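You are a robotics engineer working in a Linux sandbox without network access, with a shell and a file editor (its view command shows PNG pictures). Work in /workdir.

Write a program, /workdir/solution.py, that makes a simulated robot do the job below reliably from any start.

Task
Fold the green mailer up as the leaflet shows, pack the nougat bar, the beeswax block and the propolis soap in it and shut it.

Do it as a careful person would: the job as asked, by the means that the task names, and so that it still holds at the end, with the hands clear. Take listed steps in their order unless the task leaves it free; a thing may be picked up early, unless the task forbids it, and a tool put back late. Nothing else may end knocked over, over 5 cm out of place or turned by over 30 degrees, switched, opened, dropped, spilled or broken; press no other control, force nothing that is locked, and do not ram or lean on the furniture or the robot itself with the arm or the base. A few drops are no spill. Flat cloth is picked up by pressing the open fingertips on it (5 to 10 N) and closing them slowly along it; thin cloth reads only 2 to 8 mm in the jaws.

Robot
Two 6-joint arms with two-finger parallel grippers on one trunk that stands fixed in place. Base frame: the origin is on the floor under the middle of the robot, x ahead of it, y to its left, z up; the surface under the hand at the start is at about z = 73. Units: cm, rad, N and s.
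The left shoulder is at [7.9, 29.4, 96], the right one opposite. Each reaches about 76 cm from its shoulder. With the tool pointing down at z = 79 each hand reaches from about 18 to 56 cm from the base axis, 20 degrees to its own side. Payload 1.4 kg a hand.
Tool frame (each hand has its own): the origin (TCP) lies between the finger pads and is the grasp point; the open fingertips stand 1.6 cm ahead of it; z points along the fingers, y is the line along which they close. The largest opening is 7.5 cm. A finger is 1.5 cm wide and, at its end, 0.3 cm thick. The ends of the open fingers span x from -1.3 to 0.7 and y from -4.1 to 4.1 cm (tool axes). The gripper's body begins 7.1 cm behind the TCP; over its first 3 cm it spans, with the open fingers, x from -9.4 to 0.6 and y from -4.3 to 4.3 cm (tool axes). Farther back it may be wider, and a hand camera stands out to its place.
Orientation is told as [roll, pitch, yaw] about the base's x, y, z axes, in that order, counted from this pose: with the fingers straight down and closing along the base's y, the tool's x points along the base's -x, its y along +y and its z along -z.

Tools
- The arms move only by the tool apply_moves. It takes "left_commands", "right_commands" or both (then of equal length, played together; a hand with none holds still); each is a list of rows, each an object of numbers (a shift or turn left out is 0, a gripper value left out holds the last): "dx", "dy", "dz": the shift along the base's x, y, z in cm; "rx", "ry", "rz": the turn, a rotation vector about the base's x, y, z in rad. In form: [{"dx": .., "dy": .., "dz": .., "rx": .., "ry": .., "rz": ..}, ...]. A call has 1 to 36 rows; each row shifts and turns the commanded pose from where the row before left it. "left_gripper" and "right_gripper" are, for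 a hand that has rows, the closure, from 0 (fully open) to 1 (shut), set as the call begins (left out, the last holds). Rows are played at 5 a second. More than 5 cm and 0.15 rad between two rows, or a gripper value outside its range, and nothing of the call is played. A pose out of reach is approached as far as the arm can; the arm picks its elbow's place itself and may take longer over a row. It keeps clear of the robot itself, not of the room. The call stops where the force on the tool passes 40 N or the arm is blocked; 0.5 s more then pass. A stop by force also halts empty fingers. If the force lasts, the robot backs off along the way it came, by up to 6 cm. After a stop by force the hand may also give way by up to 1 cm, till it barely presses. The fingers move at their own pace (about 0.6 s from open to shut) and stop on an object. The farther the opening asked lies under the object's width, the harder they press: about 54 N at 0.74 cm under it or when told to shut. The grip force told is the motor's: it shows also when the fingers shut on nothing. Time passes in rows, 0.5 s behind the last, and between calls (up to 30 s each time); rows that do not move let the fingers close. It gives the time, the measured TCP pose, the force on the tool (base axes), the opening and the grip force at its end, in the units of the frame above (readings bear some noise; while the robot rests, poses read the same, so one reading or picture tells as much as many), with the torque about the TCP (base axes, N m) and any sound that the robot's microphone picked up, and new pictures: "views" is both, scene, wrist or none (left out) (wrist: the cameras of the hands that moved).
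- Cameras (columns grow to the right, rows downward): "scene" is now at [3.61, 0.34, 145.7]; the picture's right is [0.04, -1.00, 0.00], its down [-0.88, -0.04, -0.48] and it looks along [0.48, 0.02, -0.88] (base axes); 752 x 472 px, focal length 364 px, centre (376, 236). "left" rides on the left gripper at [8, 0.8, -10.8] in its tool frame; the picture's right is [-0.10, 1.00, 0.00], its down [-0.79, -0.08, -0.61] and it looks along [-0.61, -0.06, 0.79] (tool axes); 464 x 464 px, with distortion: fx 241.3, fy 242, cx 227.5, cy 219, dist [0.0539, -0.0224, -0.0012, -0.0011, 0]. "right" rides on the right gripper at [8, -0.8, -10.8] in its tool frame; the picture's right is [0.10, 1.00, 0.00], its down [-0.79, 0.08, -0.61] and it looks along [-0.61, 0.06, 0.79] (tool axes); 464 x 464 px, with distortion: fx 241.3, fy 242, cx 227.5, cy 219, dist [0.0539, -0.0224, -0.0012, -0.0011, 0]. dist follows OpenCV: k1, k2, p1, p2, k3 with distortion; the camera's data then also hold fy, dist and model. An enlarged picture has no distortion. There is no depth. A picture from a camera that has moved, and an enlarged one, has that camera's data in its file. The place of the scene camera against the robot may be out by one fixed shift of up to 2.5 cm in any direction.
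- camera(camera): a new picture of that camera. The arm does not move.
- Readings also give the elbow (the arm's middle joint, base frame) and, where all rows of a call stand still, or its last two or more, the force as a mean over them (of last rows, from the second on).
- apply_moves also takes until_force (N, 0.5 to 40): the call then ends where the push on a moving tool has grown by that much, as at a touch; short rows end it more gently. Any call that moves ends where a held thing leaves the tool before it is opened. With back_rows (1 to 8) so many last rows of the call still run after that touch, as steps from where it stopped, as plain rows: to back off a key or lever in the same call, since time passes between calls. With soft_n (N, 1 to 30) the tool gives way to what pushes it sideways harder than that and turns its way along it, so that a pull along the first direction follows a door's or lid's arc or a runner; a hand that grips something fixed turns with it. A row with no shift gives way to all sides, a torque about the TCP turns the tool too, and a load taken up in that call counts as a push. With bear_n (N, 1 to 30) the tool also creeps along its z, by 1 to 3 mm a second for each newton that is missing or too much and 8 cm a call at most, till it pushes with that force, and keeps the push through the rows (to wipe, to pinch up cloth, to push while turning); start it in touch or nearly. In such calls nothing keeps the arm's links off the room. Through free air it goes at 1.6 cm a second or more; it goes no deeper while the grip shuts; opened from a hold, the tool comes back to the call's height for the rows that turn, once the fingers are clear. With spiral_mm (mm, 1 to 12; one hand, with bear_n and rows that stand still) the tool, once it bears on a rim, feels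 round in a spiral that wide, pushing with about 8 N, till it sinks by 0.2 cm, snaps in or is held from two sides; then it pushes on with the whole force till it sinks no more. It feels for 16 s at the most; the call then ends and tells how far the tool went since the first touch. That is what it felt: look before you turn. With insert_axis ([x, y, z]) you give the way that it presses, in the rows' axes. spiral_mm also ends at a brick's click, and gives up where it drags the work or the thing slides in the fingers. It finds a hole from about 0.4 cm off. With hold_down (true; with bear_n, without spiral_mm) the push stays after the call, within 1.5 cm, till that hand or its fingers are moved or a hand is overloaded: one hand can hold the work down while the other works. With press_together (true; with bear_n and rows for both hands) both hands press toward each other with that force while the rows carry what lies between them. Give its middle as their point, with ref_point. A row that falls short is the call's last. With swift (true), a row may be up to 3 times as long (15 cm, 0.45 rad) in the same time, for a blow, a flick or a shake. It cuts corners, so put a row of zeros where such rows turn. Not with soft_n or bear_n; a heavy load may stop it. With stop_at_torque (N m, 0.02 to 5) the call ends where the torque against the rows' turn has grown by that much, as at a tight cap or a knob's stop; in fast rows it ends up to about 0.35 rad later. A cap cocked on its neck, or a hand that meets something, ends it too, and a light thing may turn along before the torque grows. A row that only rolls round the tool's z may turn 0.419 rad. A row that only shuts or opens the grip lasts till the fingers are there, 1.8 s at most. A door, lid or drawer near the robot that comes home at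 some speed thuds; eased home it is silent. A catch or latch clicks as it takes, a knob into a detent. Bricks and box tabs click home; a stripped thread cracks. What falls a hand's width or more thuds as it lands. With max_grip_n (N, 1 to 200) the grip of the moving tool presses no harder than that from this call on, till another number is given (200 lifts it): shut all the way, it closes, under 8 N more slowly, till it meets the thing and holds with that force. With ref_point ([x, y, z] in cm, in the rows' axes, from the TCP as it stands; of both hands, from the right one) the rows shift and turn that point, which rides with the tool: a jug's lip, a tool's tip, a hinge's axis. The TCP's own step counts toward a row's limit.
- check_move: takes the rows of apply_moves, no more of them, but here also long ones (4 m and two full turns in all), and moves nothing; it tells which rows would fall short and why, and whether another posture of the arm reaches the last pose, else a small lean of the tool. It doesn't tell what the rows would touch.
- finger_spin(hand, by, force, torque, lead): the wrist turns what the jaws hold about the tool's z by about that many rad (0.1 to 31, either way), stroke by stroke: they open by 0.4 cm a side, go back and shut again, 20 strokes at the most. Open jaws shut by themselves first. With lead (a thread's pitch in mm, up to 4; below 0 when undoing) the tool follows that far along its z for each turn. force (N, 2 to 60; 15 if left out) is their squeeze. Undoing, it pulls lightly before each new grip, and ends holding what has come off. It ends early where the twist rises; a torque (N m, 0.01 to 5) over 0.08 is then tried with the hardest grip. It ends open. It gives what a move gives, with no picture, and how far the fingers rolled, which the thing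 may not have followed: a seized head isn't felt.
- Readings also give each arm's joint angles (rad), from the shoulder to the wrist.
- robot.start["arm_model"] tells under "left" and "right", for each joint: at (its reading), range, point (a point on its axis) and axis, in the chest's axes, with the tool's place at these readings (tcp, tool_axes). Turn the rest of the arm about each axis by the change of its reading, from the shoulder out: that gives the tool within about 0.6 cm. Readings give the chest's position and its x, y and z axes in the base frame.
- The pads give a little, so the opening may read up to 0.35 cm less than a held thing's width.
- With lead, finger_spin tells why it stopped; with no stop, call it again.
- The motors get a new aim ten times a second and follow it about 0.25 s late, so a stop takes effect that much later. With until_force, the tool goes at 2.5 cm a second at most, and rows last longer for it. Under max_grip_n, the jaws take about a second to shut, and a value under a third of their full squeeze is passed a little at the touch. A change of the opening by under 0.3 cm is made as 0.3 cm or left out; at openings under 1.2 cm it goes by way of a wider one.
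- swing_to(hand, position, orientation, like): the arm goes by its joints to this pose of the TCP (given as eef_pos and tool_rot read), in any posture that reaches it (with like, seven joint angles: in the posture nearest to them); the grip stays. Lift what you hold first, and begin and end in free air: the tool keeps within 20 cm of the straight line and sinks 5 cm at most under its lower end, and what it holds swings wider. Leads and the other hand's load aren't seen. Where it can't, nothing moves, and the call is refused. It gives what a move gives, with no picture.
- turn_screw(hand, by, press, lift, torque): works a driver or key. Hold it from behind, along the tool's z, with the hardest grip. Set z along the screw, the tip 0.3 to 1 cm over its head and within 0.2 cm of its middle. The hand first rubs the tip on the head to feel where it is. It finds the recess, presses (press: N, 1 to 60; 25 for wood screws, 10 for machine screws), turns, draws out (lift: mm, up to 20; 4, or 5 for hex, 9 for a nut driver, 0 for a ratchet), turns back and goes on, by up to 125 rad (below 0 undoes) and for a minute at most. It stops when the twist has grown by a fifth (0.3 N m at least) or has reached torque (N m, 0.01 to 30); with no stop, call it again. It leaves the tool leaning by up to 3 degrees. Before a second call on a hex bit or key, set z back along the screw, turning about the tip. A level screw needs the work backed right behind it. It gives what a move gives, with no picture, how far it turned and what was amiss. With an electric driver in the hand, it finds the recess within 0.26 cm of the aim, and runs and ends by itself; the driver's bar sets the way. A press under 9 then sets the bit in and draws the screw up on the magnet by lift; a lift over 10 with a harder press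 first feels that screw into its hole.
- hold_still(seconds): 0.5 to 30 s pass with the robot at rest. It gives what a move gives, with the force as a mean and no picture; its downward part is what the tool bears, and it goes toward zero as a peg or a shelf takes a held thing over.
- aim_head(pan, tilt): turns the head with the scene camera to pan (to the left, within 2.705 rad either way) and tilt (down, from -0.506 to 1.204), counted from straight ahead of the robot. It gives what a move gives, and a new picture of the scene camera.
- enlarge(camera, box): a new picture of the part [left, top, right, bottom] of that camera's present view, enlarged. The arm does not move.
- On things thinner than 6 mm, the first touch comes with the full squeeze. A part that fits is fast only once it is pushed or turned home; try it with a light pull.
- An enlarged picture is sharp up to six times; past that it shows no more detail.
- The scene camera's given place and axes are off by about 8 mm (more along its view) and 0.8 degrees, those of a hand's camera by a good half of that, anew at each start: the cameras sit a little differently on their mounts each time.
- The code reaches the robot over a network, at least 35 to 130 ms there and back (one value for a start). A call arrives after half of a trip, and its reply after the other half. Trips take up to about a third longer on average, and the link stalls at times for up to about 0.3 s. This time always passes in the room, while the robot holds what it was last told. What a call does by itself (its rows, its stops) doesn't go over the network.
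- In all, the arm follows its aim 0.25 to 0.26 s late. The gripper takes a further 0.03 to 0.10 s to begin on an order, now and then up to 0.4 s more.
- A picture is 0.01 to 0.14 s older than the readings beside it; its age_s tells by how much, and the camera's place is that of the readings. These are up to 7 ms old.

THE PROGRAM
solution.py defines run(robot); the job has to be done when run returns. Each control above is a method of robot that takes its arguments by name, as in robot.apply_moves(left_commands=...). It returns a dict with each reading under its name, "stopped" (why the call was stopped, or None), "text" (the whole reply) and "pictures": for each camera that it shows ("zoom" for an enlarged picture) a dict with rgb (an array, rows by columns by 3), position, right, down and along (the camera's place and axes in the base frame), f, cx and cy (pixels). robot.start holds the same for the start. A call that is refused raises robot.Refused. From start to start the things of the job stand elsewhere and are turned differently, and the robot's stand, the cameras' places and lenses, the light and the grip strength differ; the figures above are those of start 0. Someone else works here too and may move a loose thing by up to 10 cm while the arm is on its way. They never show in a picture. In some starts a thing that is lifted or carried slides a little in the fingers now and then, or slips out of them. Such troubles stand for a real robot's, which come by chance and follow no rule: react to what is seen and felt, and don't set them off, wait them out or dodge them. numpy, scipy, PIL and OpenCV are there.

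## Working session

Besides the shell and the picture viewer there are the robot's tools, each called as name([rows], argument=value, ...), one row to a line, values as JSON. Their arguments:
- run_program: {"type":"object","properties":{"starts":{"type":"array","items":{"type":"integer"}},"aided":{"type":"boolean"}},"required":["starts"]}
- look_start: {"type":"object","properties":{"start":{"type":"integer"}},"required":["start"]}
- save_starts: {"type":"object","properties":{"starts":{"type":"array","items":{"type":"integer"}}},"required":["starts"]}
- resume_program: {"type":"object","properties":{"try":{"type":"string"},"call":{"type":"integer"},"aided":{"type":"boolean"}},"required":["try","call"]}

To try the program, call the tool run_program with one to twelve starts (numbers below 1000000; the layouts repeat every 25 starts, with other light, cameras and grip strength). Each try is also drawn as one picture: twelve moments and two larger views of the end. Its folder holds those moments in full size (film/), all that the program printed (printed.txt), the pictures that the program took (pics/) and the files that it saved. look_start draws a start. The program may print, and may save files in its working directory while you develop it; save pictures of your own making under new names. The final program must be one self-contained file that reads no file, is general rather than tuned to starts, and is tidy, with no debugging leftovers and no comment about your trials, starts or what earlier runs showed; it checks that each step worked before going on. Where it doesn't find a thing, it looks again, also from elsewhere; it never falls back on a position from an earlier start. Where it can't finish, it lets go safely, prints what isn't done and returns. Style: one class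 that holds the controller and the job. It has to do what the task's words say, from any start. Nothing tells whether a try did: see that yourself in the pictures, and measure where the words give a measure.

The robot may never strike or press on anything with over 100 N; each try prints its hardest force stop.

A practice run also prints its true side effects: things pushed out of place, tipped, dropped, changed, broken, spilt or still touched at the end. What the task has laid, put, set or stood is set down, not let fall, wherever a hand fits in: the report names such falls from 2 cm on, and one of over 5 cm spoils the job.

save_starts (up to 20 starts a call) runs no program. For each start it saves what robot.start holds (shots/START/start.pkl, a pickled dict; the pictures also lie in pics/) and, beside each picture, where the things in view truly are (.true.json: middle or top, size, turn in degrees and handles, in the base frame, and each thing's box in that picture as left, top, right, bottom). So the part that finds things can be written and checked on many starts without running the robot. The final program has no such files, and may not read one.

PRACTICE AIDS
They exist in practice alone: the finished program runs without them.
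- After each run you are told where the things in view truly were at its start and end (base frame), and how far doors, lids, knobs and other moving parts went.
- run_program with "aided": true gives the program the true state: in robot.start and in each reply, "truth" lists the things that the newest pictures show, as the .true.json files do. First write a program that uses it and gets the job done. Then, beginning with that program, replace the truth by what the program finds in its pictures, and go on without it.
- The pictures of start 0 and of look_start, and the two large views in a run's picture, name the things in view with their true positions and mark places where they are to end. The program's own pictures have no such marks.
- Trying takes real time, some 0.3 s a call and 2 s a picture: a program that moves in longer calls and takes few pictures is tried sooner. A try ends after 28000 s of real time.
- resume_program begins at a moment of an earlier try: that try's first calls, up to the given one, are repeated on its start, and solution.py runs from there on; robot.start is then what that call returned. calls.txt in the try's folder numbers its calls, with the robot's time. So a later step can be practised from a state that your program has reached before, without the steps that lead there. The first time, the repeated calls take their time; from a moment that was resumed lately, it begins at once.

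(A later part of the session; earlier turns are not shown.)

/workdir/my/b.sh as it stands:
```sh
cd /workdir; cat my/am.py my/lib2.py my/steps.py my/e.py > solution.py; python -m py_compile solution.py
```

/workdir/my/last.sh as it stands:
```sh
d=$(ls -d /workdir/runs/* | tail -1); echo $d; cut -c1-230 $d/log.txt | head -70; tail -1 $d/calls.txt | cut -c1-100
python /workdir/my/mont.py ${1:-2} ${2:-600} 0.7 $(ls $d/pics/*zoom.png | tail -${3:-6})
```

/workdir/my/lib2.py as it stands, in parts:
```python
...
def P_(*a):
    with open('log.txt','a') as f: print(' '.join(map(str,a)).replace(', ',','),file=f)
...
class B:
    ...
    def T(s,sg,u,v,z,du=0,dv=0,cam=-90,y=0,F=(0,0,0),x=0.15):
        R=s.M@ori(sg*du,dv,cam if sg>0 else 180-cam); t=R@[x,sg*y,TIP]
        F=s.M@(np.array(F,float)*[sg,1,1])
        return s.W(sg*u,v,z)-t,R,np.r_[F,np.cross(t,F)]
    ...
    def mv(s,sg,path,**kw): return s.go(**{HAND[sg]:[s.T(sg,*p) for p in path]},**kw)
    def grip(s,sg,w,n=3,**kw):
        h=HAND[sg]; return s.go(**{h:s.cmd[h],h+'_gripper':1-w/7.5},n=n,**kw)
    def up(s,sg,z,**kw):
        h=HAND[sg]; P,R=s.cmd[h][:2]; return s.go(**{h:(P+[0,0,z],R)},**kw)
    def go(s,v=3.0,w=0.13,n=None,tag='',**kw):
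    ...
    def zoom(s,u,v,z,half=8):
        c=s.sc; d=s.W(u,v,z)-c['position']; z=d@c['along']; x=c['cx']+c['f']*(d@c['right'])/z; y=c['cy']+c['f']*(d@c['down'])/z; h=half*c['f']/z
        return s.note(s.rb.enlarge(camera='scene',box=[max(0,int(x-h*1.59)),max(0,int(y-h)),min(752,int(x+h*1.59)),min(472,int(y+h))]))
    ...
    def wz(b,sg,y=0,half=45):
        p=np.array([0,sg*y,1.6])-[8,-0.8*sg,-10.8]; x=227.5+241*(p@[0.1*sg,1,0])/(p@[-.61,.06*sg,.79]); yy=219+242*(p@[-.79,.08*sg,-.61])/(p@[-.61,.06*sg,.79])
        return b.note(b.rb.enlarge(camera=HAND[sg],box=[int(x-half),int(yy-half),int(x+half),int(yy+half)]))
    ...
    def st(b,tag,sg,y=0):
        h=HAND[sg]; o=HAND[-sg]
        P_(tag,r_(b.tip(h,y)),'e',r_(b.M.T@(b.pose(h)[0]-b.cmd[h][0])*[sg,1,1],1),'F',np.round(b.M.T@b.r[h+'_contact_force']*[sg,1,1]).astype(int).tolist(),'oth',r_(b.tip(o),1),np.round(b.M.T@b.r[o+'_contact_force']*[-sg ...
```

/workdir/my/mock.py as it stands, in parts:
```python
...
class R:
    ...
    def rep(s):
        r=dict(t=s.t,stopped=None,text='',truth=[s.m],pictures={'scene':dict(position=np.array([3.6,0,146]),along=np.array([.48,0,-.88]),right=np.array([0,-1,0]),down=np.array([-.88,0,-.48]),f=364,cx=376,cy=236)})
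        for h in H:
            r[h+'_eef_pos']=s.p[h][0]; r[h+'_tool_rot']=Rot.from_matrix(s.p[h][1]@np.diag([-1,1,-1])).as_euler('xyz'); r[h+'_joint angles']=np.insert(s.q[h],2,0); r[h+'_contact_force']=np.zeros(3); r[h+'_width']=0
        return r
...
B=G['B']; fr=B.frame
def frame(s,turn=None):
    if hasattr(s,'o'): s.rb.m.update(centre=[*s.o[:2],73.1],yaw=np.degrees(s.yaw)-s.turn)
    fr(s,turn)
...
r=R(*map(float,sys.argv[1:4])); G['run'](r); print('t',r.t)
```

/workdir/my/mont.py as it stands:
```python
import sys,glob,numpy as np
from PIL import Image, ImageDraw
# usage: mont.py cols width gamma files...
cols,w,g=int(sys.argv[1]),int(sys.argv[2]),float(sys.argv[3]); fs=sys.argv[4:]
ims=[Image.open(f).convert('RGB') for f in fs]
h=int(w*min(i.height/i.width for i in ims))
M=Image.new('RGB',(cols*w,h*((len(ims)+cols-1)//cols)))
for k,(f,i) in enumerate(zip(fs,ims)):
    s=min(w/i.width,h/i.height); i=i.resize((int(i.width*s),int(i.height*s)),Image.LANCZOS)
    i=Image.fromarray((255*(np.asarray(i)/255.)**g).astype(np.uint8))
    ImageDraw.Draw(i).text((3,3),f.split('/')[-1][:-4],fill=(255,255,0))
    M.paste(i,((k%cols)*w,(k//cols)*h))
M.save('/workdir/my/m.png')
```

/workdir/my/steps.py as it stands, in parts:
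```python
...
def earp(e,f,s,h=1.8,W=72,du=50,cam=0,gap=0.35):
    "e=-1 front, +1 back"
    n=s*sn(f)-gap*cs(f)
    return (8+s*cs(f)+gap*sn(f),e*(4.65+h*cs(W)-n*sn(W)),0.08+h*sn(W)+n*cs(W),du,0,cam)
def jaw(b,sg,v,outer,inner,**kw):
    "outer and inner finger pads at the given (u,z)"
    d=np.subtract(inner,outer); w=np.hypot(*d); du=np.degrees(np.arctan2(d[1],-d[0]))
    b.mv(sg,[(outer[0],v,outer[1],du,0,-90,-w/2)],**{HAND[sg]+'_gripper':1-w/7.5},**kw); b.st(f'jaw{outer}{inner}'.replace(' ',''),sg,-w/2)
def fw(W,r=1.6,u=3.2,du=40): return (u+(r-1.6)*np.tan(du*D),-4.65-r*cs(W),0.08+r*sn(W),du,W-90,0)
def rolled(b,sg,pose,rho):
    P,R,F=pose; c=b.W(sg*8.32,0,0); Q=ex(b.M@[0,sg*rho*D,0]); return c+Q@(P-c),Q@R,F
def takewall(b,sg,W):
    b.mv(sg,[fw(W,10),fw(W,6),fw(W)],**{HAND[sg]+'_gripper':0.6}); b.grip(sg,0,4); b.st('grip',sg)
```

```bash
cd /workdir; bash my/last.sh 4 420 8
```

```text
/workdir/runs/044_start15
grip [3.11,-5.36,1.52] e [-0.1,0.0,0.0] F [-1,0,1] oth [20.2,-0.0,10.2] [-1,-1,1] | M[0.1,0.1,0.2] 0 t0 B=62 F=63 L=-18? Rbe=69? Rfe=72
90 [3.05,-4.35,2.0] e [-0.1,0.3,0.3] F [1,-2,1] oth [20.2,-0.0,10.2] [0,-2,0] | M[0.3,0.5,0.7] 1 t3 B=62 F=87 Lo=3 L=-18? Rbe=69? Rfe=72
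roll [3.23,-4.31,2.79] e [-0.2,0.4,0.4] F [0,-2,9] oth [20.2,-0.0,10.2] [-1,-1,0] | M[0.2,0.5,1.8] 1 t9 B=62 F=87 Lo=3 Lt=5 L=-18? Rbe=69? Rfe=72
under [16.44,-1.97,1.31] e [0.1,-0.2,-0.2] F [0,2,-2] oth [3.2,-4.3,2.8] [-1,-1,7] | M[0.2,0.5,1.8] 1 t9 B=62 F=87 Lo=3 Lt=5 L=-18? Rbe=69 Rfe=72
down [15.08,-1.96,3.32] e [0.1,-0.2,-0.3] F [2,2,-2] oth [2.9,-4.5,2.1] [2,-1,2] | M[0.2,0.3,0.4] 1 t2 B=62 F=85 Lo=1 Lt=1 L=-18? Rbe=69 Rfe=72 Ri=8 Ro=24 Rt=9
up [8.62,-2.0,7.59] e [0.1,-0.2,-0.2] F [1,0,-1] oth [3.0,-4.5,2.0] [1,0,1] | M[0.0,0.4,0.3] 1 t2 B=62 F=85 Lo=1 Lt=1 L=-18? Rbe=87 Rfe=89 Ri=4 Ro=86 Rt=6
jaw(11.5,3.6)(7.5,8) [11.63,-1.93,3.56] e [0.1,-0.1,-0.0] F [1,-2,2] oth [3.1,-4.5,1.9] [1,-1,1] | M[-0.1,0.4,0.3] 1 t2 B=62 F=85 Lo=1 Lt=1 L=-18? Rbe=90 Rfe=90 Ri=8 Ro=90 Rt=10
jaw(8.6,2.4)(5,6.8) [8.75,-1.96,2.3] e [0.1,-0.1,-0.1] F [2,0,3] oth [3.2,-4.5,1.9] [2,0,1] | M[-0.2,0.4,0.3] 1 t1 B=62 F=86 Lo=1 Lt=1 L=-18? Rbe=90 Rfe=90 Ri=11 Ro=91 Rt=54
jaw(8.5,2.2)(4.7,4.9) [8.38,-2.07,2.38] e [-0.1,-0.2,0.2] F [1,-1,1] oth [3.3,-4.5,1.8] [0,0,1] | M[-0.3,0.4,0.3] 1 t1 B=62 F=87 Lo=1 Lt=1 L=-18? Rbe=90 Rfe=90 Ri=24 Ro=90 Rt=69
jaw(8.5,2)(5.3,3.0) [8.12,-1.98,2.33] e [-0.3,-0.2,0.4] F [1,-2,2] oth [3.4,-4.5,1.8] [1,0,1] | M[-0.4,0.4,0.2] 1 t1 B=62 F=87 Lo=1 Lt=1 L=-18? Rbe=90 Rfe=90 Ri=59 Ro=90 Rt=68
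jaw(8.5,2)(6.5,2.2) [8.34,-1.98,2.11] e [-0.1,-0.2,0.1] F [-2,2,0] oth [3.4,-4.5,1.8] [0,0,1] | M[-0.4,0.4,0.2] 1 t1 B=62 F=87 Lo=1 Lt=1 L=-18? Rbe=88 Rfe=89 Ri=96 Ro=88 Rt=67
pinch [7.75,-2.08,2.1] e [-0.2,-0.3,0.3] F [-3,4,4] oth [3.3,-4.5,1.8] [1,0,-1] | M[-0.3,0.4,0.2] 1 t1 B=62 F=87 Lo=1 Lt=1 L=-18? Rbe=89 Rfe=89 Ri=108 Ro=90 Rt=72
end [20.1,-4.02,11.83] e [0.1,-0.0,-0.2] F [0,2,0] oth [10.3,-4.9,10.0] [-1,1,-1] | M[0.0,0.3,0.1] 1 t0 B=62? F=72 Lo=1 Lt=1 L=-18? Rbe=69? Rfe=72 Ri=58 Ro=50 Rt=38
141 165.6 s enlarge
```

View /workdir/my/m.png

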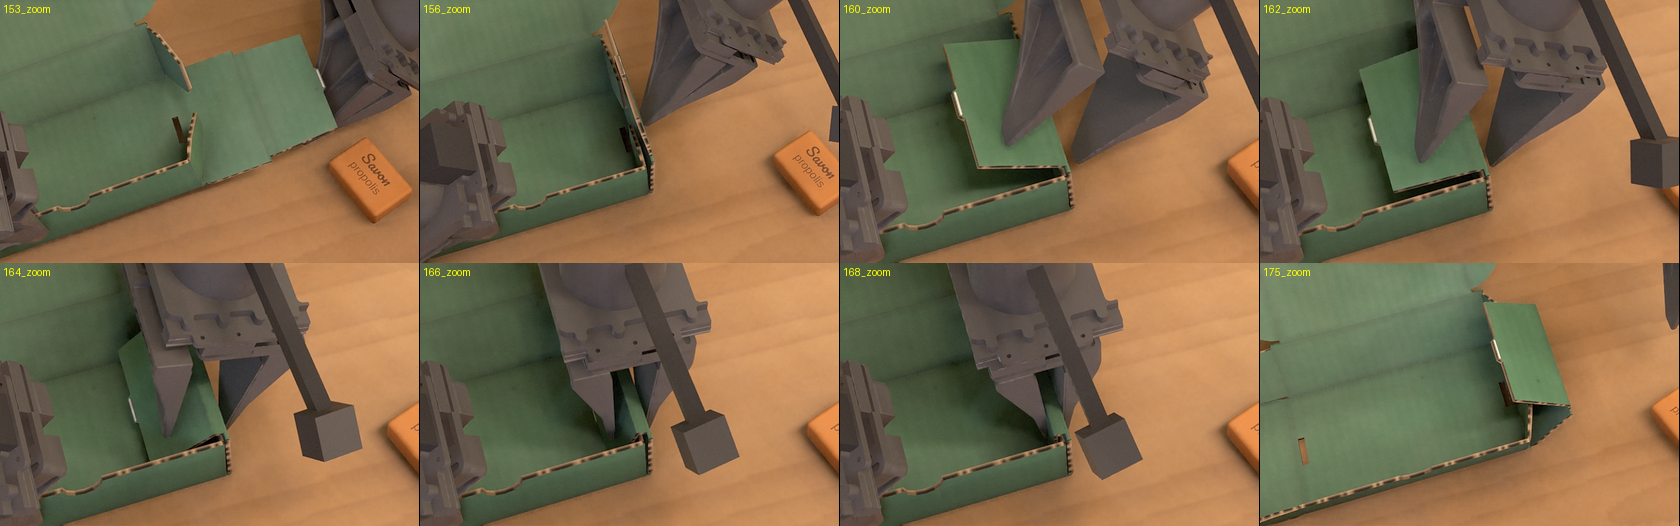

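```bash
cd /workdir; sed -n 130,141p runs/044_start15/calls.txt | tr '\n' ';'
cat > my/e.py <<'E'
def run(robot):
    b=B(robot); b.frame(0); A=1; v=-1.8
    P_(b.r['right_width'],b.r['right_grasp_force'])
    for dz in (-.5,-.5,-.5): b.up(A,dz,v=.5); b.st('down',A)
    b.wz(A); b.up(A,1.0)
    b.grip(-A,3); b.mv(-A,[fw(88,10),(16,0,12,40,0,0),(16,12,10,50,0,0),(12,15.5,8.5,50,0,0),(4,15.5,9.5,50,0,0)],left_gripper=1); b.st('behind',-A); b.zoom(0,4,4,12)
    for v in (11,8,6,4,2): b.mv(-A,[(4,v,11,50,0,0)],v=1.5); b.st(v,-A)
    b.zoom(0,4,4,12)
    for dz in (-.5,-.5): b.up(A,dz,v=.5); b.st('down',A)
    b.up(A,1); b.grip(A,3); b.st('open',A); b.zoom(5,0,2,10)
E
bash my/b.sh; python my/mock.py 39 0 -89
```

```text
130 154.7 s apply_moves;131 154.7 s enlarge;132 156.6 s apply_moves;133 156.6 s enlarge;134 158.2 s apply_moves;135 158.3 s enlarge;136 159.6 s apply_moves;137 161.3 s apply_moves;138 162.9 s apply_moves;139 164.2 s apply_moves;140 165.6 s apply_moves;141 165.6 s enlarge;Traceback (most recent call last):
  File "/workdir/my/mock.py", line 32, in <module>
    r=R(*map(float,sys.argv[1:4])); G['run'](r); print('t',r.t)
                                    ~~~~~~~~^^^
  File "<string>", line 162, in run
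KeyError: 'right_grasp_force'
```

```bash
cd /workdir; sed -i "s/r\[h+'_width'\]=0/r[h+'_width']=r[h+'_grasp_force']=0/" my/mock.py; python - <<'E'
s=open('/workdir/my/e.py').read()
s=s.replace("(16,0,12,40,0,0),(16,12,10,50,0,0),(12,15.5,8.5,50,0,0),(4,15.5,9.5,50,0,0)","(16,0,12,40,0,-45),(17,5,9,65,-20,-90),(15,14,8,65,-20,-90),(6,14,8,65,-20,-90)")
s=s.replace("for v in (11,8,6,4,2): b.mv(-A,[(4,v,11,50,0,0)],v=1.5)","for v in (9,6.5,5,3.5): b.mv(-A,[(5.5,v,8.5,65,0,-90)],v=1.5)")
open('/workdir/my/e.py','w').write(s)
E
bash my/b.sh; python my/mock.py 39 0 -89
```

```text
t 18.2
```

resume_program(try="runs/044_start15", call=135, aided=true)

```text
start 15: the program ran to its end; ended at 181 s after 19 calls; force stops 2, the hardest at 42 N; side effects: parcel right side is still touched; parcel right inner is still touched; picture: runs/045_start15/film.png
truly, at the start (base frame, cm): green mailer middle [45.6, -4.2, 73.1], turned -12.0 degrees; nougat bar middle [41.9, 25.3, 73.8], turned 0.0 degrees; green mailer inside top [45.6, -3.8, 73.3], turned -12.0 degrees; beeswax block middle [56.5, 21.8, 73.8], turned 171.0 degrees; propolis soap middle [33.4, -20.3, 73.9], turned -162.0 degrees; green mailer left front ear middle [34.4, -8.9, 73.1], turned to -0.0 degrees (shut 90.0, open 0.0); green mailer front wall middle [44.1, -11.0, 73.1], turned to 0.0 degrees (shut 90.0, open 0.0); green mailer left outer wall middle [35.0, -2.0, 73.1], turned to -0.0 degrees (shut 90.0, open 0.0); green mailer left wall top middle [32.3, -1.5, 73.1], turned to -0.0 degrees (shut 90.0, open 0.0); green mailer left inner wall middle [29.7, -0.9, 73.1], turned to 0.0 degrees (shut 90.0, open 0.0); green mailer right front ear middle [53.9, -12.9, 73.1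], turned to -0.0 degrees (shut 90.0, open 0.0); green mailer left lid wing middle [39.7, 11.4, 73.1], turned to 0.0 degrees (shut 90.0, open 0.0); green mailer left back ear middle [37.2, 4.6, 73.1], turned to 0.0 degrees (shut 90.0, open 0.0); green mailer back wall middle [47.0, 2.8, 73.1], turned to -0.0 degrees (shut 90.0, open 0.0); green mailer right outer wall middle [56.1, -6.3, 73.1], turned to -0.0 degrees (shut 90.0, open 0.0); green mailer right wall top middle [58.8, -6.9, 73.1], turned to -0.0 degrees (shut 90.0, open 0.0)
truly, at the end (base frame, cm): green mailer middle [44.4, 7.1, 74.5], turned -86.0 degrees; nougat bar middle [41.9, 25.3, 73.8], turned 0.0 degrees; green mailer inside top [44.8, 7.1, 74.6], turned -86.0 degrees; beeswax block middle [56.5, 21.8, 73.8], turned 171.0 degrees; propolis soap middle [33.1, -20.3, 73.9], turned -160.0 degrees; green mailer right front ear middle [42.8, -1.2, 77.1], turned to 88.6 degrees (shut 90.0, open 0.0); green mailer right inner wall middle [45.7, 0.4, 77.8], turned to 91.1 degrees (shut 90.0, open 0.0); green mailer right wall top middle [46.2, -1.5, 79.1], turned to 49.9 degrees (shut 90.0, open 0.0); green mailer right outer wall middle [45.6, -1.5, 76.5], turned to 84.5 degrees (shut 90.0, open 0.0); green mailer front wall middle [40.3, 6.7, 77.9], turned to 87.1 degrees (shut 90.0, open 0.0); green mailer right back ear middle [49.6, -0.7, 76.1], turned to 86.2 degrees (shut 90.0, open 0.0); green mailer back wall middle [50.6, 7.5, 75.2], turned to 60.2 degrees (shut 90.0, open 0.0); green mailer left front ear middle [39.5, 16.6, 78.1], turned to -1.1 degrees (shut 90.0, open 0.0); green mailer left outer wall middle [43.6, 17.8, 75.0], turned to 2.7 degrees (shut 90.0, open 0.0); green mailer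 right lid wing middle [56.9, -1.1, 78.7], turned to 0.0 degrees (shut 90.0, open 0.0); green mailer lid middle [56.2, 7.8, 79.0], turned to -19.9 degrees (shut 90.0, open 0.0)
truly, parts that move: green mailer left front ear turns from 90 (shut) to 0 (open) degrees: -0 at the start, -2 to -0 on the way, -1.1 at the end; green mailer front wall turns from 90 (shut) to 0 (open) degrees: 0 at the start, 0 to 91.8 on the way, 87.1 at the end; green mailer left outer wall turns from 90 (shut) to 0 (open) degrees: -0 at the start, -0 to 3.3 on the way, 2.7 at the end; green mailer left wall top turns from 90 (shut) to 0 (open) degrees: -0 at the start, -0.6 to 5.4 on the way, -0.6 at the end; green mailer left inner wall turns from 90 (shut) to 0 (open) degrees: 0 at the start, 0 to 0 on the way, -0 at the end; green mailer right front ear turns from 90 (shut) to 0 (open) degrees: -0 at the start, -0 to 90.2 on the way, 88.6 at the end; green mailer left lid wing turns from 90 (shut) to 0 (open) degrees: 0 at the start, 0 to 0.1 on the way, 0.1 at the end; green mailer left back ear turns from 90 (shut) to 0 (open) degrees: 0 at the start, -0.9 to 0 on the way, -0.8 at the end
```

```bash
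cd /workdir; bash my/last.sh 4 420 4
```

```text
/workdir/runs/045_start15
0.84 60.2
down [7.99,-2.69,1.95] e [-0.0,-0.1,0.4] F [3,-4,12] oth [3.1,-4.9,1.8] [0,0,-2] | M[0.0,0.0,0.2] 0 t1 B=62 F=87 Lo=1 Lt=1 Rbe=90 Rfe=90 Ri=108 Ro=90 Rt=72
down [8.03,-2.71,1.85] e [0.0,-0.1,0.8] F [1,-1,19] oth [3.1,-4.9,1.8] [1,-1,1] | M[0.0,0.0,0.2] 0 t1 B=62 F=87 Lo=1 Lt=1 Rbe=90 Rfe=90 Ri=108 Ro=90 Rt=72
down [8.15,-2.81,1.71] e [0.1,-0.2,1.1] F [2,-2,28] oth [3.1,-4.9,1.8] [1,0,0] | M[-0.1,0.0,0.2] 0 t1 B=62 F=87 Lo=1 Lt=1 Rbe=89 Rfe=89 Ri=108 Ro=90 Rt=72
[166.2]  l:[12.89,-1.18,11.92] e[0.0,0.0,0.0] F[6,-2,-1] w0.5  STOP stopped in row 14 (left hand): the force on the tool passed its limit at 40 N (the readings are from after the stop); the commanded pose is now the measured one <
behind [12.89,-1.18,11.92] e [-0.0,0.0,0.0] F [-6,-2,-1] oth [-3.9,1.4,5.7] [-4,3,1] | M[-12.3,1.5,6.9] 2 t38 B=62 F=92 Lfe=-2 Rbe=90 Rfe=90 Ri=116 Ro=90 Rt=64
[168.7]  l:[8.33,3.26,9.57] e[0.0,0.0,0.0] F[-3,-2,4] w1.9  STOP stopped in row 10 (left hand): the force on the tool passed its limit at 42 N (the readings are from after the stop); the commanded pose is now the measured one <sto
9 [8.33,3.26,9.57] e [-0.0,0.0,0.0] F [3,-2,4] oth [0.8,4.9,4.2] [0,9,1] | M[-7.2,6.2,4.1] -2 t27 B=62 F=92 Rbe=90 Rfe=90 Ri=116 Ro=90 Rt=63
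[170.5]  l:[5.45,6.71,9.19] e[0.0,0.0,0.0] F[-1,0,2] w0.0  STOP stopped in row 4 (left hand): the held thing left the tool; the commanded pose is now the measured one <stopped in r=the held thing left the tool; the commanded pose 
6.5 [5.45,6.71,9.19] e [-0.0,0.0,0.0] F [1,0,2] oth [0.7,4.8,4.2] [0,0,2] | M[-7.4,6.0,4.4] -3 t28 B=61 F=92 Lfe=-1 L=-23 Rbe=90 Rfe=90 Ri=116 Ro=90 Rt=64
5 [5.61,4.95,8.29] e [0.1,-0.0,-0.2] F [-1,4,-2] oth [0.7,4.7,4.2] [0,0,2] | M[-7.4,6.0,4.4] -3 t29 B=61 F=91 Lfe=-1 L=-23? Rbe=90 Rfe=90 Ri=116 Ro=90 Rt=64
3.5 [5.63,3.88,8.31] e [0.1,0.4,-0.2] F [1,5,-2] oth [0.8,4.6,4.2] [0,0,2] | M[-7.5,5.4,4.4] -1 t28 B=61 F=91 Lfe=-1 L=-23? Rbe=90 Rfe=90 Ri=116 Ro=90 Rt=64
down [0.74,4.53,4.06] e [-6.7,6.7,2.9] F [2,-2,9] oth [5.6,3.8,8.3] [-1,4,0] | M[-7.5,5.4,4.4] -1 t28 B=61 F=91 Lfe=-1 L=-23? Rbe=90 Rfe=90 Ri=116 Ro=90 Rt=64
down [0.71,4.51,3.92] e [-6.7,6.7,3.2] F [4,-6,15] oth [5.6,3.8,8.3] [0,4,-1] | M[-7.5,5.4,4.4] -1 t28 B=61 F=91 Lfe=-1 L=-23? Rbe=90 Rfe=90 Ri=116 Ro=90 Rt=64
open [0.57,4.59,4.2] e [-6.9,6.8,2.5] F [0,-1,0] oth [5.6,3.7,8.3] [0,2,-1] | M[-6.7,5.2,1.5] 2 t13 B=60 F=87 Lfe=-1 Lo=3 L=-20 Rbe=86 Rfe=89 Ri=91 Ro=84 Rt=50
154 180.6 s enlarge
```

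View /workdir/my/m.png

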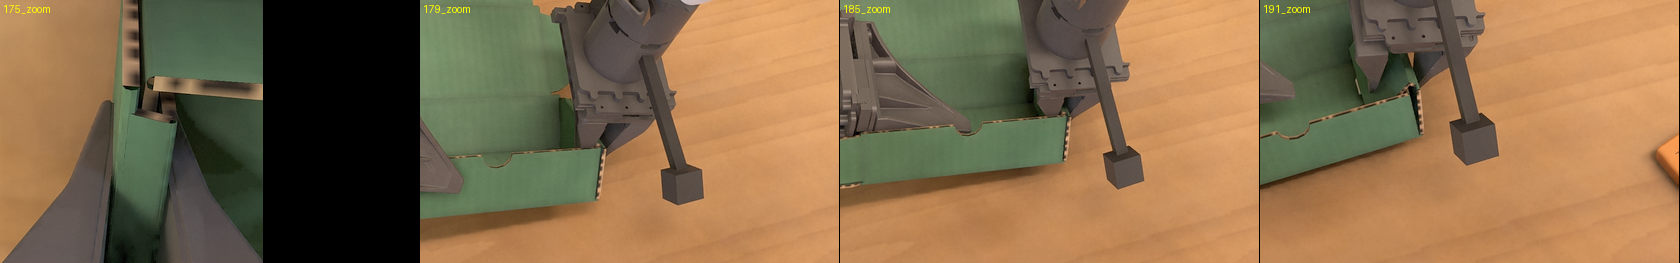

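```bash
cd /workdir; python - <<'E'
s=open('/workdir/my/e.py').read()
s=s.replace("    for dz in (-.5,-.5,-.5): b.up(A,dz,v=.5); b.st('down',A)\n    b.wz(A); b.up(A,1.0)\n","    b.up(A,-.2)\n")
s=s.replace("b.mv(-A,[fw(88,10),(16","b.mv(-A,[fw(88,10)]); b.st('free',A); b.mv(-A,[(16")
open('/workdir/my/e.py','w').write(s)
E
bash my/b.sh; cat my/e.py | head -5
```

```text
def run(robot):
    b=B(robot); b.frame(0); A=1; v=-1.8
    P_(b.r['right_width'],b.r['right_grasp_force'])
    b.up(A,-.2)
    b.grip(-A,3); b.mv(-A,[fw(88,10)]); b.st('free',A); b.mv(-A,[(16,0,12,40,0,-45),(17,5,9,65,-20,-90),(15,14,8,65,-20,-90),(6,14,8,65,-20,-90)],left_gripper=1); b.st('behind',-A); b.zoom(0,4,4,12)
```

resume_program(try="runs/044_start15", call=135, aided=true)

```text
start 15: the program ran to its end; ended at 175 s after 16 calls; force stops 0; side effects: parcel right side is still touched; parcel right inner is still touched; parcel lid is still touched; parcel left dust is still touched; picture: runs/046_start15/film.png
truly, at the start (base frame, cm): green mailer middle [45.6, -4.2, 73.1], turned -12.0 degrees; nougat bar middle [41.9, 25.3, 73.8], turned 0.0 degrees; green mailer inside top [45.6, -3.8, 73.3], turned -12.0 degrees; beeswax block middle [56.5, 21.8, 73.8], turned 171.0 degrees; propolis soap middle [33.4, -20.3, 73.9], turned -162.0 degrees; green mailer left front ear middle [34.4, -8.9, 73.1], turned to -0.0 degrees (shut 90.0, open 0.0); green mailer front wall middle [44.1, -11.0, 73.1], turned to 0.0 degrees (shut 90.0, open 0.0); green mailer left outer wall middle [35.0, -2.0, 73.1], turned to -0.0 degrees (shut 90.0, open 0.0); green mailer left wall top middle [32.3, -1.5, 73.1], turned to -0.0 degrees (shut 90.0, open 0.0); green mailer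 left inner wall middle [29.7, -0.9, 73.1], turned to 0.0 degrees (shut 90.0, open 0.0); green mailer right front ear middle [53.9, -12.9, 73.1], turned to -0.0 degrees (shut 90.0, open 0.0); green mailer left lid wing middle [39.7, 11.4, 73.1], turned to 0.0 degrees (shut 90.0, open 0.0); green mailer left back ear middle [37.2, 4.6, 73.1], turned to 0.0 degrees (shut 90.0, open 0.0); green mailer back wall middle [47.0, 2.8, 73.1], turned to -0.0 degrees (shut 90.0, open 0.0); green mailer right outer wall middle [56.1, -6.3, 73.1], turned to -0.0 degrees (shut 90.0, open 0.0); green mailer right wall top middle [58.8, -6.9, 73.1], turned to -0.0 degrees (shut 90.0, open 0.0)
truly, at the end (base frame, cm): green mailer middle [36.3, -0.9, 73.2], turned -69.0 degrees; nougat bar middle [41.9, 25.3, 73.8], turned 0.0 degrees; green mailer inside top [36.7, -0.8, 73.3], turned -69.0 degrees; propolis soap middle [33.1, -20.3, 73.9], turned -160.0 degrees; green mailer right front ear middle [36.3, -9.5, 75.8], turned to 89.9 degrees (shut 90.0, open 0.0); green mailer right inner wall middle [38.8, -7.2, 76.2], turned to 96.3 degrees (shut 90.0, open 0.0); green mailer right outer wall middle [39.4, -8.7, 75.6], turned to 90.5 degrees (shut 90.0, open 0.0); green mailer right wall top middle [39.3, -8.4, 78.1], turned to 58.0 degrees (shut 90.0, open 0.0); green mailer left lid wing middle [40.6, 10.3, 81.8], turned to 2.8 degrees (shut 90.0, open 0.0); green mailer lid middle [43.9, 2.0, 81.7], turned to 4.4 degrees (shut 90.0, open 0.0); green mailer right back ear middle [42.8, -7.0, 76.0], turned to 89.9 degrees (shut 90.0, open 0.0); green mailer front wall middle [31.6, -2.8, 75.5], turned to 78.4 degrees (shut 90.0, open 0.0); green mailer tuck flap middle [46.0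, 2.8, 87.9], turned to 1.4 degrees (shut 90.0, open 0.0); green mailer left back ear middle [37.9, 10.4, 75.2], turned to -0.8 degrees (shut 90.0, open 0.0); green mailer back wall middle [41.6, 1.1, 75.4], turned to 65.6 degrees (shut 90.0, open 0.0); green mailer right lid wing middle [47.2, -6.2, 81.8], turned to -0.3 degrees (shut 90.0, open 0.0)
truly, parts that move: green mailer left front ear turns from 90 (shut) to 0 (open) degrees: -0 at the start, -0.1 to -0 on the way, -0.1 at the end; green mailer front wall turns from 90 (shut) to 0 (open) degrees: 0 at the start, 0 to 87.3 on the way, 78.4 at the end; green mailer left outer wall turns from 90 (shut) to 0 (open) degrees: -0 at the start, -0 to 1 on the way, 1 at the end; green mailer left wall top turns from 90 (shut) to 0 (open) degrees: -0 at the start, -0 to 1.3 on the way, 1.3 at the end; green mailer left inner wall turns from 90 (shut) to 0 (open) degrees: 0 at the start, 0 to 0.6 on the way, 0.6 at the end; green mailer right front ear turns from 90 (shut) to 0 (open) degrees: -0 at the start, -0 to 89.9 on the way, 89.9 at the end; green mailer left lid wing turns from 90 (shut) to 0 (open) degrees: 0 at the start, 0 to 9.4 on the way, 2.8 at the end; green mailer left back ear turns from 90 (shut) to 0 (open) degrees: 0 at the start, -0.8 to 0 on the way, -0.8 at the end
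```

```bash
cd /workdir; bash my/last.sh 3 500 3
```

```text
/workdir/runs/046_start15
0.84 60.2
free [8.01,-2.65,2.02] e [-0.0,-0.0,0.1] F [0,2,8] oth [10.1,-5.0,9.8] [-1,1,-2] | M[0.0,0.0,0.2] 0 t0 B=62 F=87 Lo=1 Lt=1 Rbe=89 Rfe=89 Ri=108 Ro=90 Rt=72
behind [5.76,13.61,8.08] e [-0.2,-0.4,0.1] F [2,-3,2] oth [8.0,-2.7,2.0] [-1,2,8] | M[0.0,0.0,0.2] 0 t0 B=63 F=87 Lo=1? Lt=1? L=-16 Rbe=89 Rfe=89 Ri=108 Ro=90 Rt=72 T=1
9 [5.39,9.01,8.48] e [-0.1,-0.0,-0.0] F [0,1,-2] oth [8.1,-2.7,2.0] [-1,2,10] | M[-0.0,-0.1,0.2] 0 t0 B=63 F=87 Lw=5 Lo=1? Lt=1? L=14 Rbe=89 Rfe=89 Ri=109 Ro=90 Rt=72 T=1
6.5 [5.56,7.17,8.57] e [0.1,0.6,0.1] F [2,8,0] oth [8.3,-2.7,2.0] [0,-1,9] | M[0.1,-0.5,0.1] 2 t0 B=63 F=87 Lw=8 Lo=1? Lt=1? L=22 Rbe=89 Rfe=89 Ri=108 Ro=90 Rt=72 T=1
5 [5.62,6.47,8.55] e [0.1,1.4,0.1] F [2,9,1] oth [8.6,-2.8,2.0] [2,-4,8] | M[0.3,-0.9,0.2] 5 t0 B=63 F=87 Lw=9 Lo=1? Lt=1? L=21 Rbe=90 Rfe=90 Ri=108 Ro=90 Rt=72 T=1
3.5 [5.72,5.54,8.53] e [0.2,1.9,0.0] F [2,13,1] oth [8.9,-3.0,2.1] [3,-4,9] | M[0.5,-1.5,0.2] 7 t0 B=63 F=87 Lw=9 Lo=1? Lt=1? L=21 Rbe=90 Rfe=90 Ri=108 Ro=90 Rt=72 T=1
down [8.96,-3.01,1.96] e [0.9,-0.4,0.6] F [4,-8,16] oth [5.7,5.5,8.5] [3,11,2] | M[0.5,-1.5,0.2] 7 t0 B=63 F=87 Lw=9 Lo=1? Lt=1? L=21 Rbe=90 Rfe=90 Ri=108 Ro=90 Rt=72 T=1
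down [8.97,-3.03,1.88] e [0.9,-0.4,1.0] F [5,-10,20] oth [5.7,5.5,8.5] [2,11,0] | M[0.5,-1.5,0.2] 7 t0 B=63 F=87 Lw=9 Lo=1? Lt=1? L=21 Rbe=90 Rfe=90 Ri=108 Ro=90 Rt=72 T=1
open [8.64,-2.83,1.88] e [0.6,-0.2,0.0] F [2,-2,5] oth [5.5,3.9,8.3] [2,3,0] | M[1.0,-3.1,0.2] 19 t0 B=66 F=78 Lw=3 Lo=1? Lt=1? L=4 Rbe=90 Rfe=90 Ri=96 Ro=90 Rt=58 T=1
151 174.5 s enlarge
```

View /workdir/my/m.png

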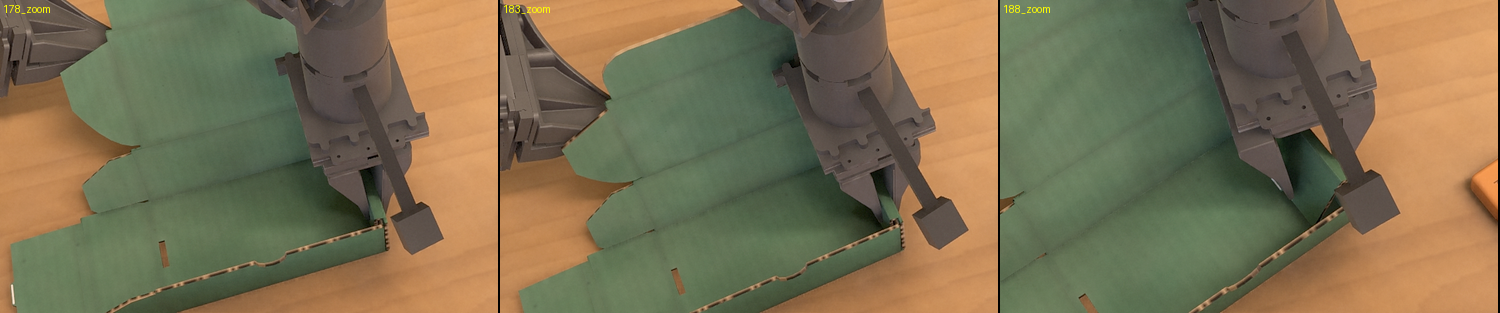

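```bash
cd /workdir
python - <<'E'
s=open('/workdir/my/steps.py').read()
s=s.replace("def jaw(b,sg,v,outer,inner,**kw):","def jaw(b,sg,v,outer,inner,dv=-25,**kw):").replace("outer[1],du,0,-90,-w/2)","outer[1],du,dv,-90,-w/2)")
s+='''def ears(b,A):
    for e,W in ((-1,74),(1,66)):
        b.mv(A,[(16,e*7,8,50,0,0),(14,e*7,2,50,0,0),earp(e,-15,3.1,W=W)],**{HAND[A]+'_gripper':1})
        b.mv(A,[earp(e,f,3.1,W=W) for f in (30,60,90,115,135,150)],v=1.3); b.st('ear',A)
        b.mv(A,[earp(e,f,s,W=W) for f,s in ((120,3.1),(85,3.3),(55,4))]+[(14,e*2,5,50,0,0)],v=1.5); b.st('rel',A)
def side(b,A,v=-1.0,dv=-25):
    hb=HAND[-A]
    b.go(**{hb:rolled(b,-A,b.T(-A,*fw(88)),8)})
    b.mv(A,[(21,v,4,55),(20,v,1.5,55),(16.3,v,1.5,55)],**{HAND[A]+'_gripper':1})
    b.go(**{hb:b.T(-A,*fw(90)),HAND[A]:b.T(A,15,v,3.6,55,dv/2)},n=3); b.st('down',A)
    b.mv(A,[(12,v,6.6,55,dv),(8.8,v,7.8,50,dv)],v=1.5); b.st('up',A)
    jaw(b,A,v,(11.8,3.6),(7.8,8),n=3)
    for o,i in (((8.7,2.4),(5,6.8)),((8.6,2.2),(4.7,4.9)),((8.6,1.9),(5.3,2.9)),((8.5,1.8),(6.5,2.0))): jaw(b,A,v,o,i,n=4)
    b.mv(A,[(7.97,v,1.7,0,dv,-90,0)],n=5,max_grip_n=20,**{HAND[A]+'_gripper':1}); b.st('pinch',A)
'''
open('/workdir/my/steps.py','w').write(s)
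E
cat > my/e.py <<'E'
def run(robot):
    b=B(robot); b.frame(0); A=1
    b.mv(-A,[(16,-4,12,30,-10,-45)]); b.mv(A,[(10,-6,12,30,-20,-20)]); takewall(b,A,63); b.mv(A,[fw(74)]); b.frame()
    ears(b,-A); b.grip(A,3); b.mv(A,[fw(74,10)]); b.mv(A,[(18,-3,9,40,0,-70)]); b.frame()
    b.mv(-A,[(12,-5,11,40,-15,0)]); takewall(b,-A,72); b.mv(-A,[fw(90)]); b.frame()
    side(b,A); b.zoom(5,0,2,10)
    b.grip(-A,3); b.mv(-A,[fw(90,10)]); b.st('free',A)
    b.mv(-A,[(16,0,11,45,0,-45),(17,6,7,62,0,-90),(13,7.8,4,62,0,-90),(6.8,7.6,2.8,62,0,-90)],left_gripper=1); b.st('behind',-A); b.zoom(0,4,4,12)
    for v in (5.5,4.5,3.5,2.5): b.mv(-A,[(6.8,v,3.2,62,0,-90)],v=1); b.st(v,-A)
    b.zoom(0,4,4,12); b.grip(A,1.5); b.st('loose',A); b.grip(A,0,5,max_grip_n=200); b.st('tight',A)
    b.mv(-A,[(6.8,7,3.2,62,0,-90)],v=1); b.grip(A,3); b.st('open',A); b.zoom(5,0,2,10)
E
bash my/b.sh; python my/mock.py 39 0 -89
```

```text
t 62.30000000000002
```

resume_program(try="runs/042_start15", call=113, aided=true)

```text
start 15: the program ran to its end; ended at 201 s after 44 calls; force stops 0; side effects: parcel right front ear is still touched; parcel left dust is still touched; picture: runs/047_start15/film.png
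truly, at the start (base frame, cm): green mailer middle [45.6, -4.2, 73.1], turned -12.0 degrees; nougat bar middle [41.9, 25.3, 73.8], turned 0.0 degrees; green mailer inside top [45.6, -3.8, 73.3], turned -12.0 degrees; beeswax block middle [56.5, 21.8, 73.8], turned 171.0 degrees; propolis soap middle [33.4, -20.3, 73.9], turned -162.0 degrees; green mailer left front ear middle [34.4, -8.9, 73.1], turned to -0.0 degrees (shut 90.0, open 0.0); green mailer front wall middle [44.1, -11.0, 73.1], turned to 0.0 degrees (shut 90.0, open 0.0); green mailer left outer wall middle [35.0, -2.0, 73.1], turned to -0.0 degrees (shut 90.0, open 0.0); green mailer left wall top middle [32.3, -1.5, 73.1], turned to -0.0 degrees (shut 90.0, open 0.0); green mailer left inner wall middle [29.7, -0.9, 73.1], turned to 0.0 degrees (shut 90.0, open 0.0); green mailer right front ear middle [53.9, -12.9, 73.1], turned to -0.0 degrees (shut 90.0, open 0.0); green mailer left lid wing middle [39.7, 11.4, 73.1], turned to 0.0 degrees (shut 90.0, open 0.0); green mailer left back ear middle [37.2, 4.6, 73.1], turned to 0.0 degrees (shut 90.0, open 0.0); green mailer back wall middle [47.0, 2.8, 73.1], turned to -0.0 degrees (shut 90.0, open 0.0); green mailer right outer wall middle [56.1, -6.3, 73.1], turned to -0.0 degrees (shut 90.0, open 0.0); green mailer right wall top middle [58.8, -6.9, 73.1], turned to -0.0 degrees (shut 90.0, open 0.0)
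truly, at the end (base frame, cm): green mailer middle [39.5, -0.8, 73.1], turned -87.0 degrees; nougat bar middle [41.9, 25.3, 73.8], turned 0.0 degrees; green mailer inside top [39.9, -0.7, 73.3], turned -87.0 degrees; beeswax block middle [56.5, 21.8, 73.8], turned 171.0 degrees; propolis soap middle [33.0, -20.4, 73.9], turned -159.0 degrees; green mailer right front ear middle [36.4, -9.5, 75.9], turned to 72.2 degrees (shut 90.0, open 0.0); green mailer left back ear middle [42.8, 8.3, 75.9], turned to 64.4 degrees (shut 90.0, open 0.0); green mailer right outer wall middle [40.0, -11.5, 73.3], turned to 3.0 degrees (shut 90.0, open 0.0); green mailer left lid wing middle [48.1, 8.6, 81.3], turned to 0.2 degrees (shut 90.0, open 0.0); green mailer right back ear middle [43.6, -9.3, 75.9], turned to 68.8 degrees (shut 90.0, open 0.0); green mailer right wall top middle [40.2, -14.1, 73.7], turned to 41.3 degrees (shut 90.0, open 0.0); green mailer right inner wall middle [40.3, -16.0, 75.5], turned to -0.6 degrees (shut 90.0, open 0.0); green mailer back wall middle [45.0, -0.5, 75.4], turned to 70.1 degrees (shut 90.0, open 0.0); green mailer front wall middle [34.1, -1.0, 75.4], turned to 72.2 degrees (shut 90.0, open 0.0); green mailer left outer wall middle [38.9, 10.0, 73.2], turned to 0.7 degrees (shut 90.0, open 0.0); green mailer lid middle [48.5, -0.3, 81.2], turned to -18.2 degrees (shut 90.0, open 0.0)
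truly, parts that move: green mailer left front ear turns from 90 (shut) to 0 (open) degrees: -0 at the start, -0.1 to 149.1 on the way, 75 at the end; green mailer front wall turns from 90 (shut) to 0 (open) degrees: 0 at the start, 0 to 89.9 on the way, 72.2 at the end; green mailer left outer wall turns from 90 (shut) to 0 (open) degrees: -0 at the start, -0 to 9.6 on the way, 0.7 at the end; green mailer left wall top turns from 90 (shut) to 0 (open) degrees: -0 at the start, -0 to 0.1 on the way, 0.1 at the end; green mailer left inner wall turns from 90 (shut) to 0 (open) degrees: 0 at the start, 0 to 0 on the way, -0 at the end; green mailer right front ear turns from 90 (shut) to 0 (open) degrees: -0 at the start, -0 to 90.5 on the way, 72.2 at the end; green mailer left lid wing turns from 90 (shut) to 0 (open) degrees: 0 at the start, -1.9 to 0.2 on the way, 0.2 at the end; green mailer left back ear turns from 90 (shut) to 0 (open) degrees: 0 at the start, -6.7 to 129.6 on the way, 64.4 at the end
```

```bash
cd /workdir; bash my/last.sh 2 600 4
```

```text
/workdir/runs/047_start15
grip [3.04,-5.5,1.43] e [-0.2,-0.1,-0.1] F [-1,2,0] oth [16.0,-3.8,12.1] [-1,1,-1] | M[-0.0,-0.2,0.1] 0 t0 B=62 F=63 L=-18? Rbe=69 Rfe=72
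ear [5.49,-3.02,2.39] e [0.0,0.3,0.1] F [3,1,1] oth [3.3,-4.9,1.7] [1,-1,3] | M[0.4,0.3,0.4] -1 t2 B=62 F=73 Lfe=149 L=-18? Rbe=69 Rfe=72 Ro=2
rel [14.01,-1.79,4.94] e [0.0,0.2,-0.1] F [0,2,-3] oth [3.3,-4.9,1.7] [1,0,2] | M[0.4,0.3,0.4] -1 t2 B=62 F=73 Lfe=75 L=-18? Rbe=69 Rfe=72 Ro=2
ear [5.52,3.52,2.47] e [0.0,-0.2,-0.0] F [1,-1,2] oth [3.6,-4.8,1.6] [0,0,2] | M[0.8,0.4,0.2] -1 t0 B=62 F=73 Lbe=130 Lfe=75 L=-18? Rbe=69 Rfe=72 Ro=1
rel [13.95,2.14,4.98] e [-0.1,0.1,-0.0] F [-1,1,-1] oth [3.5,-4.9,1.6] [1,0,2] | M[0.7,0.3,0.2] -1 t0 B=62? F=73 Lbe=65 Lfe=75 L=-18? Rbe=69 Rfe=72 Ro=1
grip [3.19,-4.96,1.7] e [-0.0,0.2,0.1] F [0,0,2] oth [17.4,-3.1,8.9] [-1,-1,1] | M[-0.1,0.2,0.2] 0 t0 B=62 F=72 Lbe=64 Lfe=75 L=-18? Rbe=69? Rfe=72 Ro=1
down [15.26,-0.91,3.22] e [0.2,0.1,-0.4] F [1,4,-5] oth [2.9,-4.4,2.0] [0,0,1] | M[0.2,0.4,0.5] 1 t2 B=62 F=89 Lbe=64 Lfe=75 Lo=2 L=-18? Rbe=69 Rfe=72 Ri=12 Ro=15 Rt=14
up [8.83,-1.14,7.66] e [0.0,-0.1,-0.1] F [0,2,-1] oth [3.2,-4.3,1.9] [1,-1,1] | M[-0.2,0.6,0.4] 1 t1 B=62 F=89 Lbe=64 Lfe=75 Lo=1 L=-18? Rbe=69 Rfe=72 Ro=3 Rt=42
jaw(11.8,3.6)(7.8,8) [11.79,-1.17,3.49] e [-0.0,-0.1,-0.1] F [0,2,-1] oth [3.1,-4.3,1.9] [2,-1,1] | M[-0.2,0.6,0.4] 1 t1 B=62 F=89 Lbe=64 Lfe=75 Lo=1 L=-18? Rbe=69 Rfe=72 Ro=3 Rt=42
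jaw(8.7,2.4)(5,6.8) [8.79,-1.22,2.34] e [0.1,-0.2,-0.1] F [0,1,1] oth [3.2,-4.3,1.9] [0,-1,2] | M[-0.2,0.6,0.4] 1 t1 B=62 F=89 Lbe=64 Lfe=75 Lo=1 L=-18? Rbe=69 Rfe=72 Ro=3 Rt=42
jaw(8.6,2.2)(4.7,4.9) [8.57,-1.22,2.0] e [-0.0,-0.2,-0.2] F [0,0,-1] oth [3.2,-4.3,1.9] [1,-1,2] | M[-0.2,0.6,0.4] 1 t1 B=62 F=89 Lbe=64 Lfe=75 Lo=1 L=-18? Rbe=69 Rfe=75 Ro=3 Rt=42
jaw(8.6,1.9)(5.3,2.9) [8.64,-1.18,1.77] e [0.0,-0.2,-0.1] F [0,-2,0] oth [3.2,-4.3,1.9] [0,0,2] | M[-0.2,0.6,0.4] 1 t1 B=62 F=89 Lbe=64 Lfe=75 Lo=1 L=-18? Rbe=69 Rfe=76 Ro=3 Rt=42
jaw(8.5,1.8)(6.5,2.0) [8.51,-1.24,1.68] e [-0.0,-0.2,-0.1] F [2,-2,0] oth [3.2,-4.3,1.9] [0,0,1] | M[-0.2,0.6,0.3] 1 t1 B=62 F=89 Lbe=64 Lfe=75 Lo=1 L=-18? Rbe=69 Rfe=79 Ro=3 Rt=42
pinch [7.99,-1.19,1.54] e [0.0,-0.2,-0.2] F [-1,2,1] oth [3.2,-4.3,1.8] [1,-1,3] | M[0.0,0.5,0.3] 1 t1 B=62 F=89 Lbe=64 Lfe=75 Lo=1 L=-18? Rbe=69 Rfe=90 Ro=3 Rt=42
free [8.0,-1.22,1.53] e [0.0,-0.2,-0.2] F [-1,1,1] oth [10.2,-4.5,10.1] [-2,0,-1] | M[-0.1,0.5,0.3] 1 t2 B=62 F=87 Lbe=64 Lfe=75 Lo=1 L=-18? Rbe=69 Rfe=90 Ro=3 Rt=42
behind [6.76,7.82,2.81] e [-0.0,0.2,0.0] F [1,1,0] oth [8.0,-1.2,1.5] [-1,1,0] | M[0.0,0.5,0.3] 0 t2 B=63 F=87 Lbe=64 Lfe=75? Lo=1 L=-18 Rbe=69 Rfe=90 Ro=3 Rt=42
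5.5 [6.8,5.9,3.0] e [0.0,0.4,-0.2] F [1,4,-1] oth [8.2,-1.5,1.4] [0,0,0] | M[0.0,0.0,0.3] 3 t1 B=77 F=88 Lbe=64 Lfe=75? Lo=1 L=-18? Rbe=69 Rfe=88 Ro=3 Rt=42
4.5 [6.83,4.8,2.96] e [0.0,0.3,-0.2] F [0,4,-2] oth [8.2,-1.5,1.4] [0,0,0] | M[-0.1,-0.6,0.3] 6 t1 B=79 F=89 Lbe=64 Lfe=75 Lo=1 L=-18? Rbe=69 Rfe=85 Ro=3 Rt=42
3.5 [6.85,3.91,3.01] e [0.0,0.4,-0.2] F [2,5,-2] oth [8.3,-1.6,1.4] [1,0,1] | M[-0.1,-0.9,0.3] 8 t1 B=82 F=90 Lbe=64 Lfe=75 Lw=-1 Lo=1 L=-18? Rbe=69 Rfe=84 Ro=3 Rt=42
2.5 [6.94,3.09,2.96] e [0.1,0.6,-0.2] F [2,4,-2] oth [8.5,-1.8,1.3] [1,-1,1] | M[-0.0,-1.4,0.3] 10 t1 B=83 F=90 Lbe=64 Lfe=75 Lw=-2 Lo=1 L=-18? Rbe=69 Rfe=82 Ro=3 Rt=42
loose [8.38,-1.67,1.38] e [0.4,-0.6,-0.3] F [1,-2,0] oth [6.8,2.9,2.9] [1,2,-2] | M[0.2,-1.7,0.2] 11 t0 B=79 F=78 Lbe=64 Lfe=75? L=-18? Rbe=69 Rfe=83 Ro=3 Rt=41
tight [8.22,-1.89,1.35] e [0.2,-0.8,-0.3] F [4,-2,2] oth [6.9,3.0,2.9] [2,2,-1] | M[-0.2,-1.7,0.2] 8 t0 B=83 F=82 Lbe=64 Lfe=75? L=-18? Rbe=69 Rfe=84 Ro=3 Rt=41
open [8.04,-1.35,1.47] e [0.1,-0.3,-0.2] F [0,0,0] oth [6.7,7.1,3.2] [0,-2,1] | M[0.2,-0.2,0.1] 1 t0 B=70 F=72 Lbe=64 Lfe=75? L=-18 Rbe=69 Rfe=72 Ro=3 Rt=41
157 201.2 s enlarge
```

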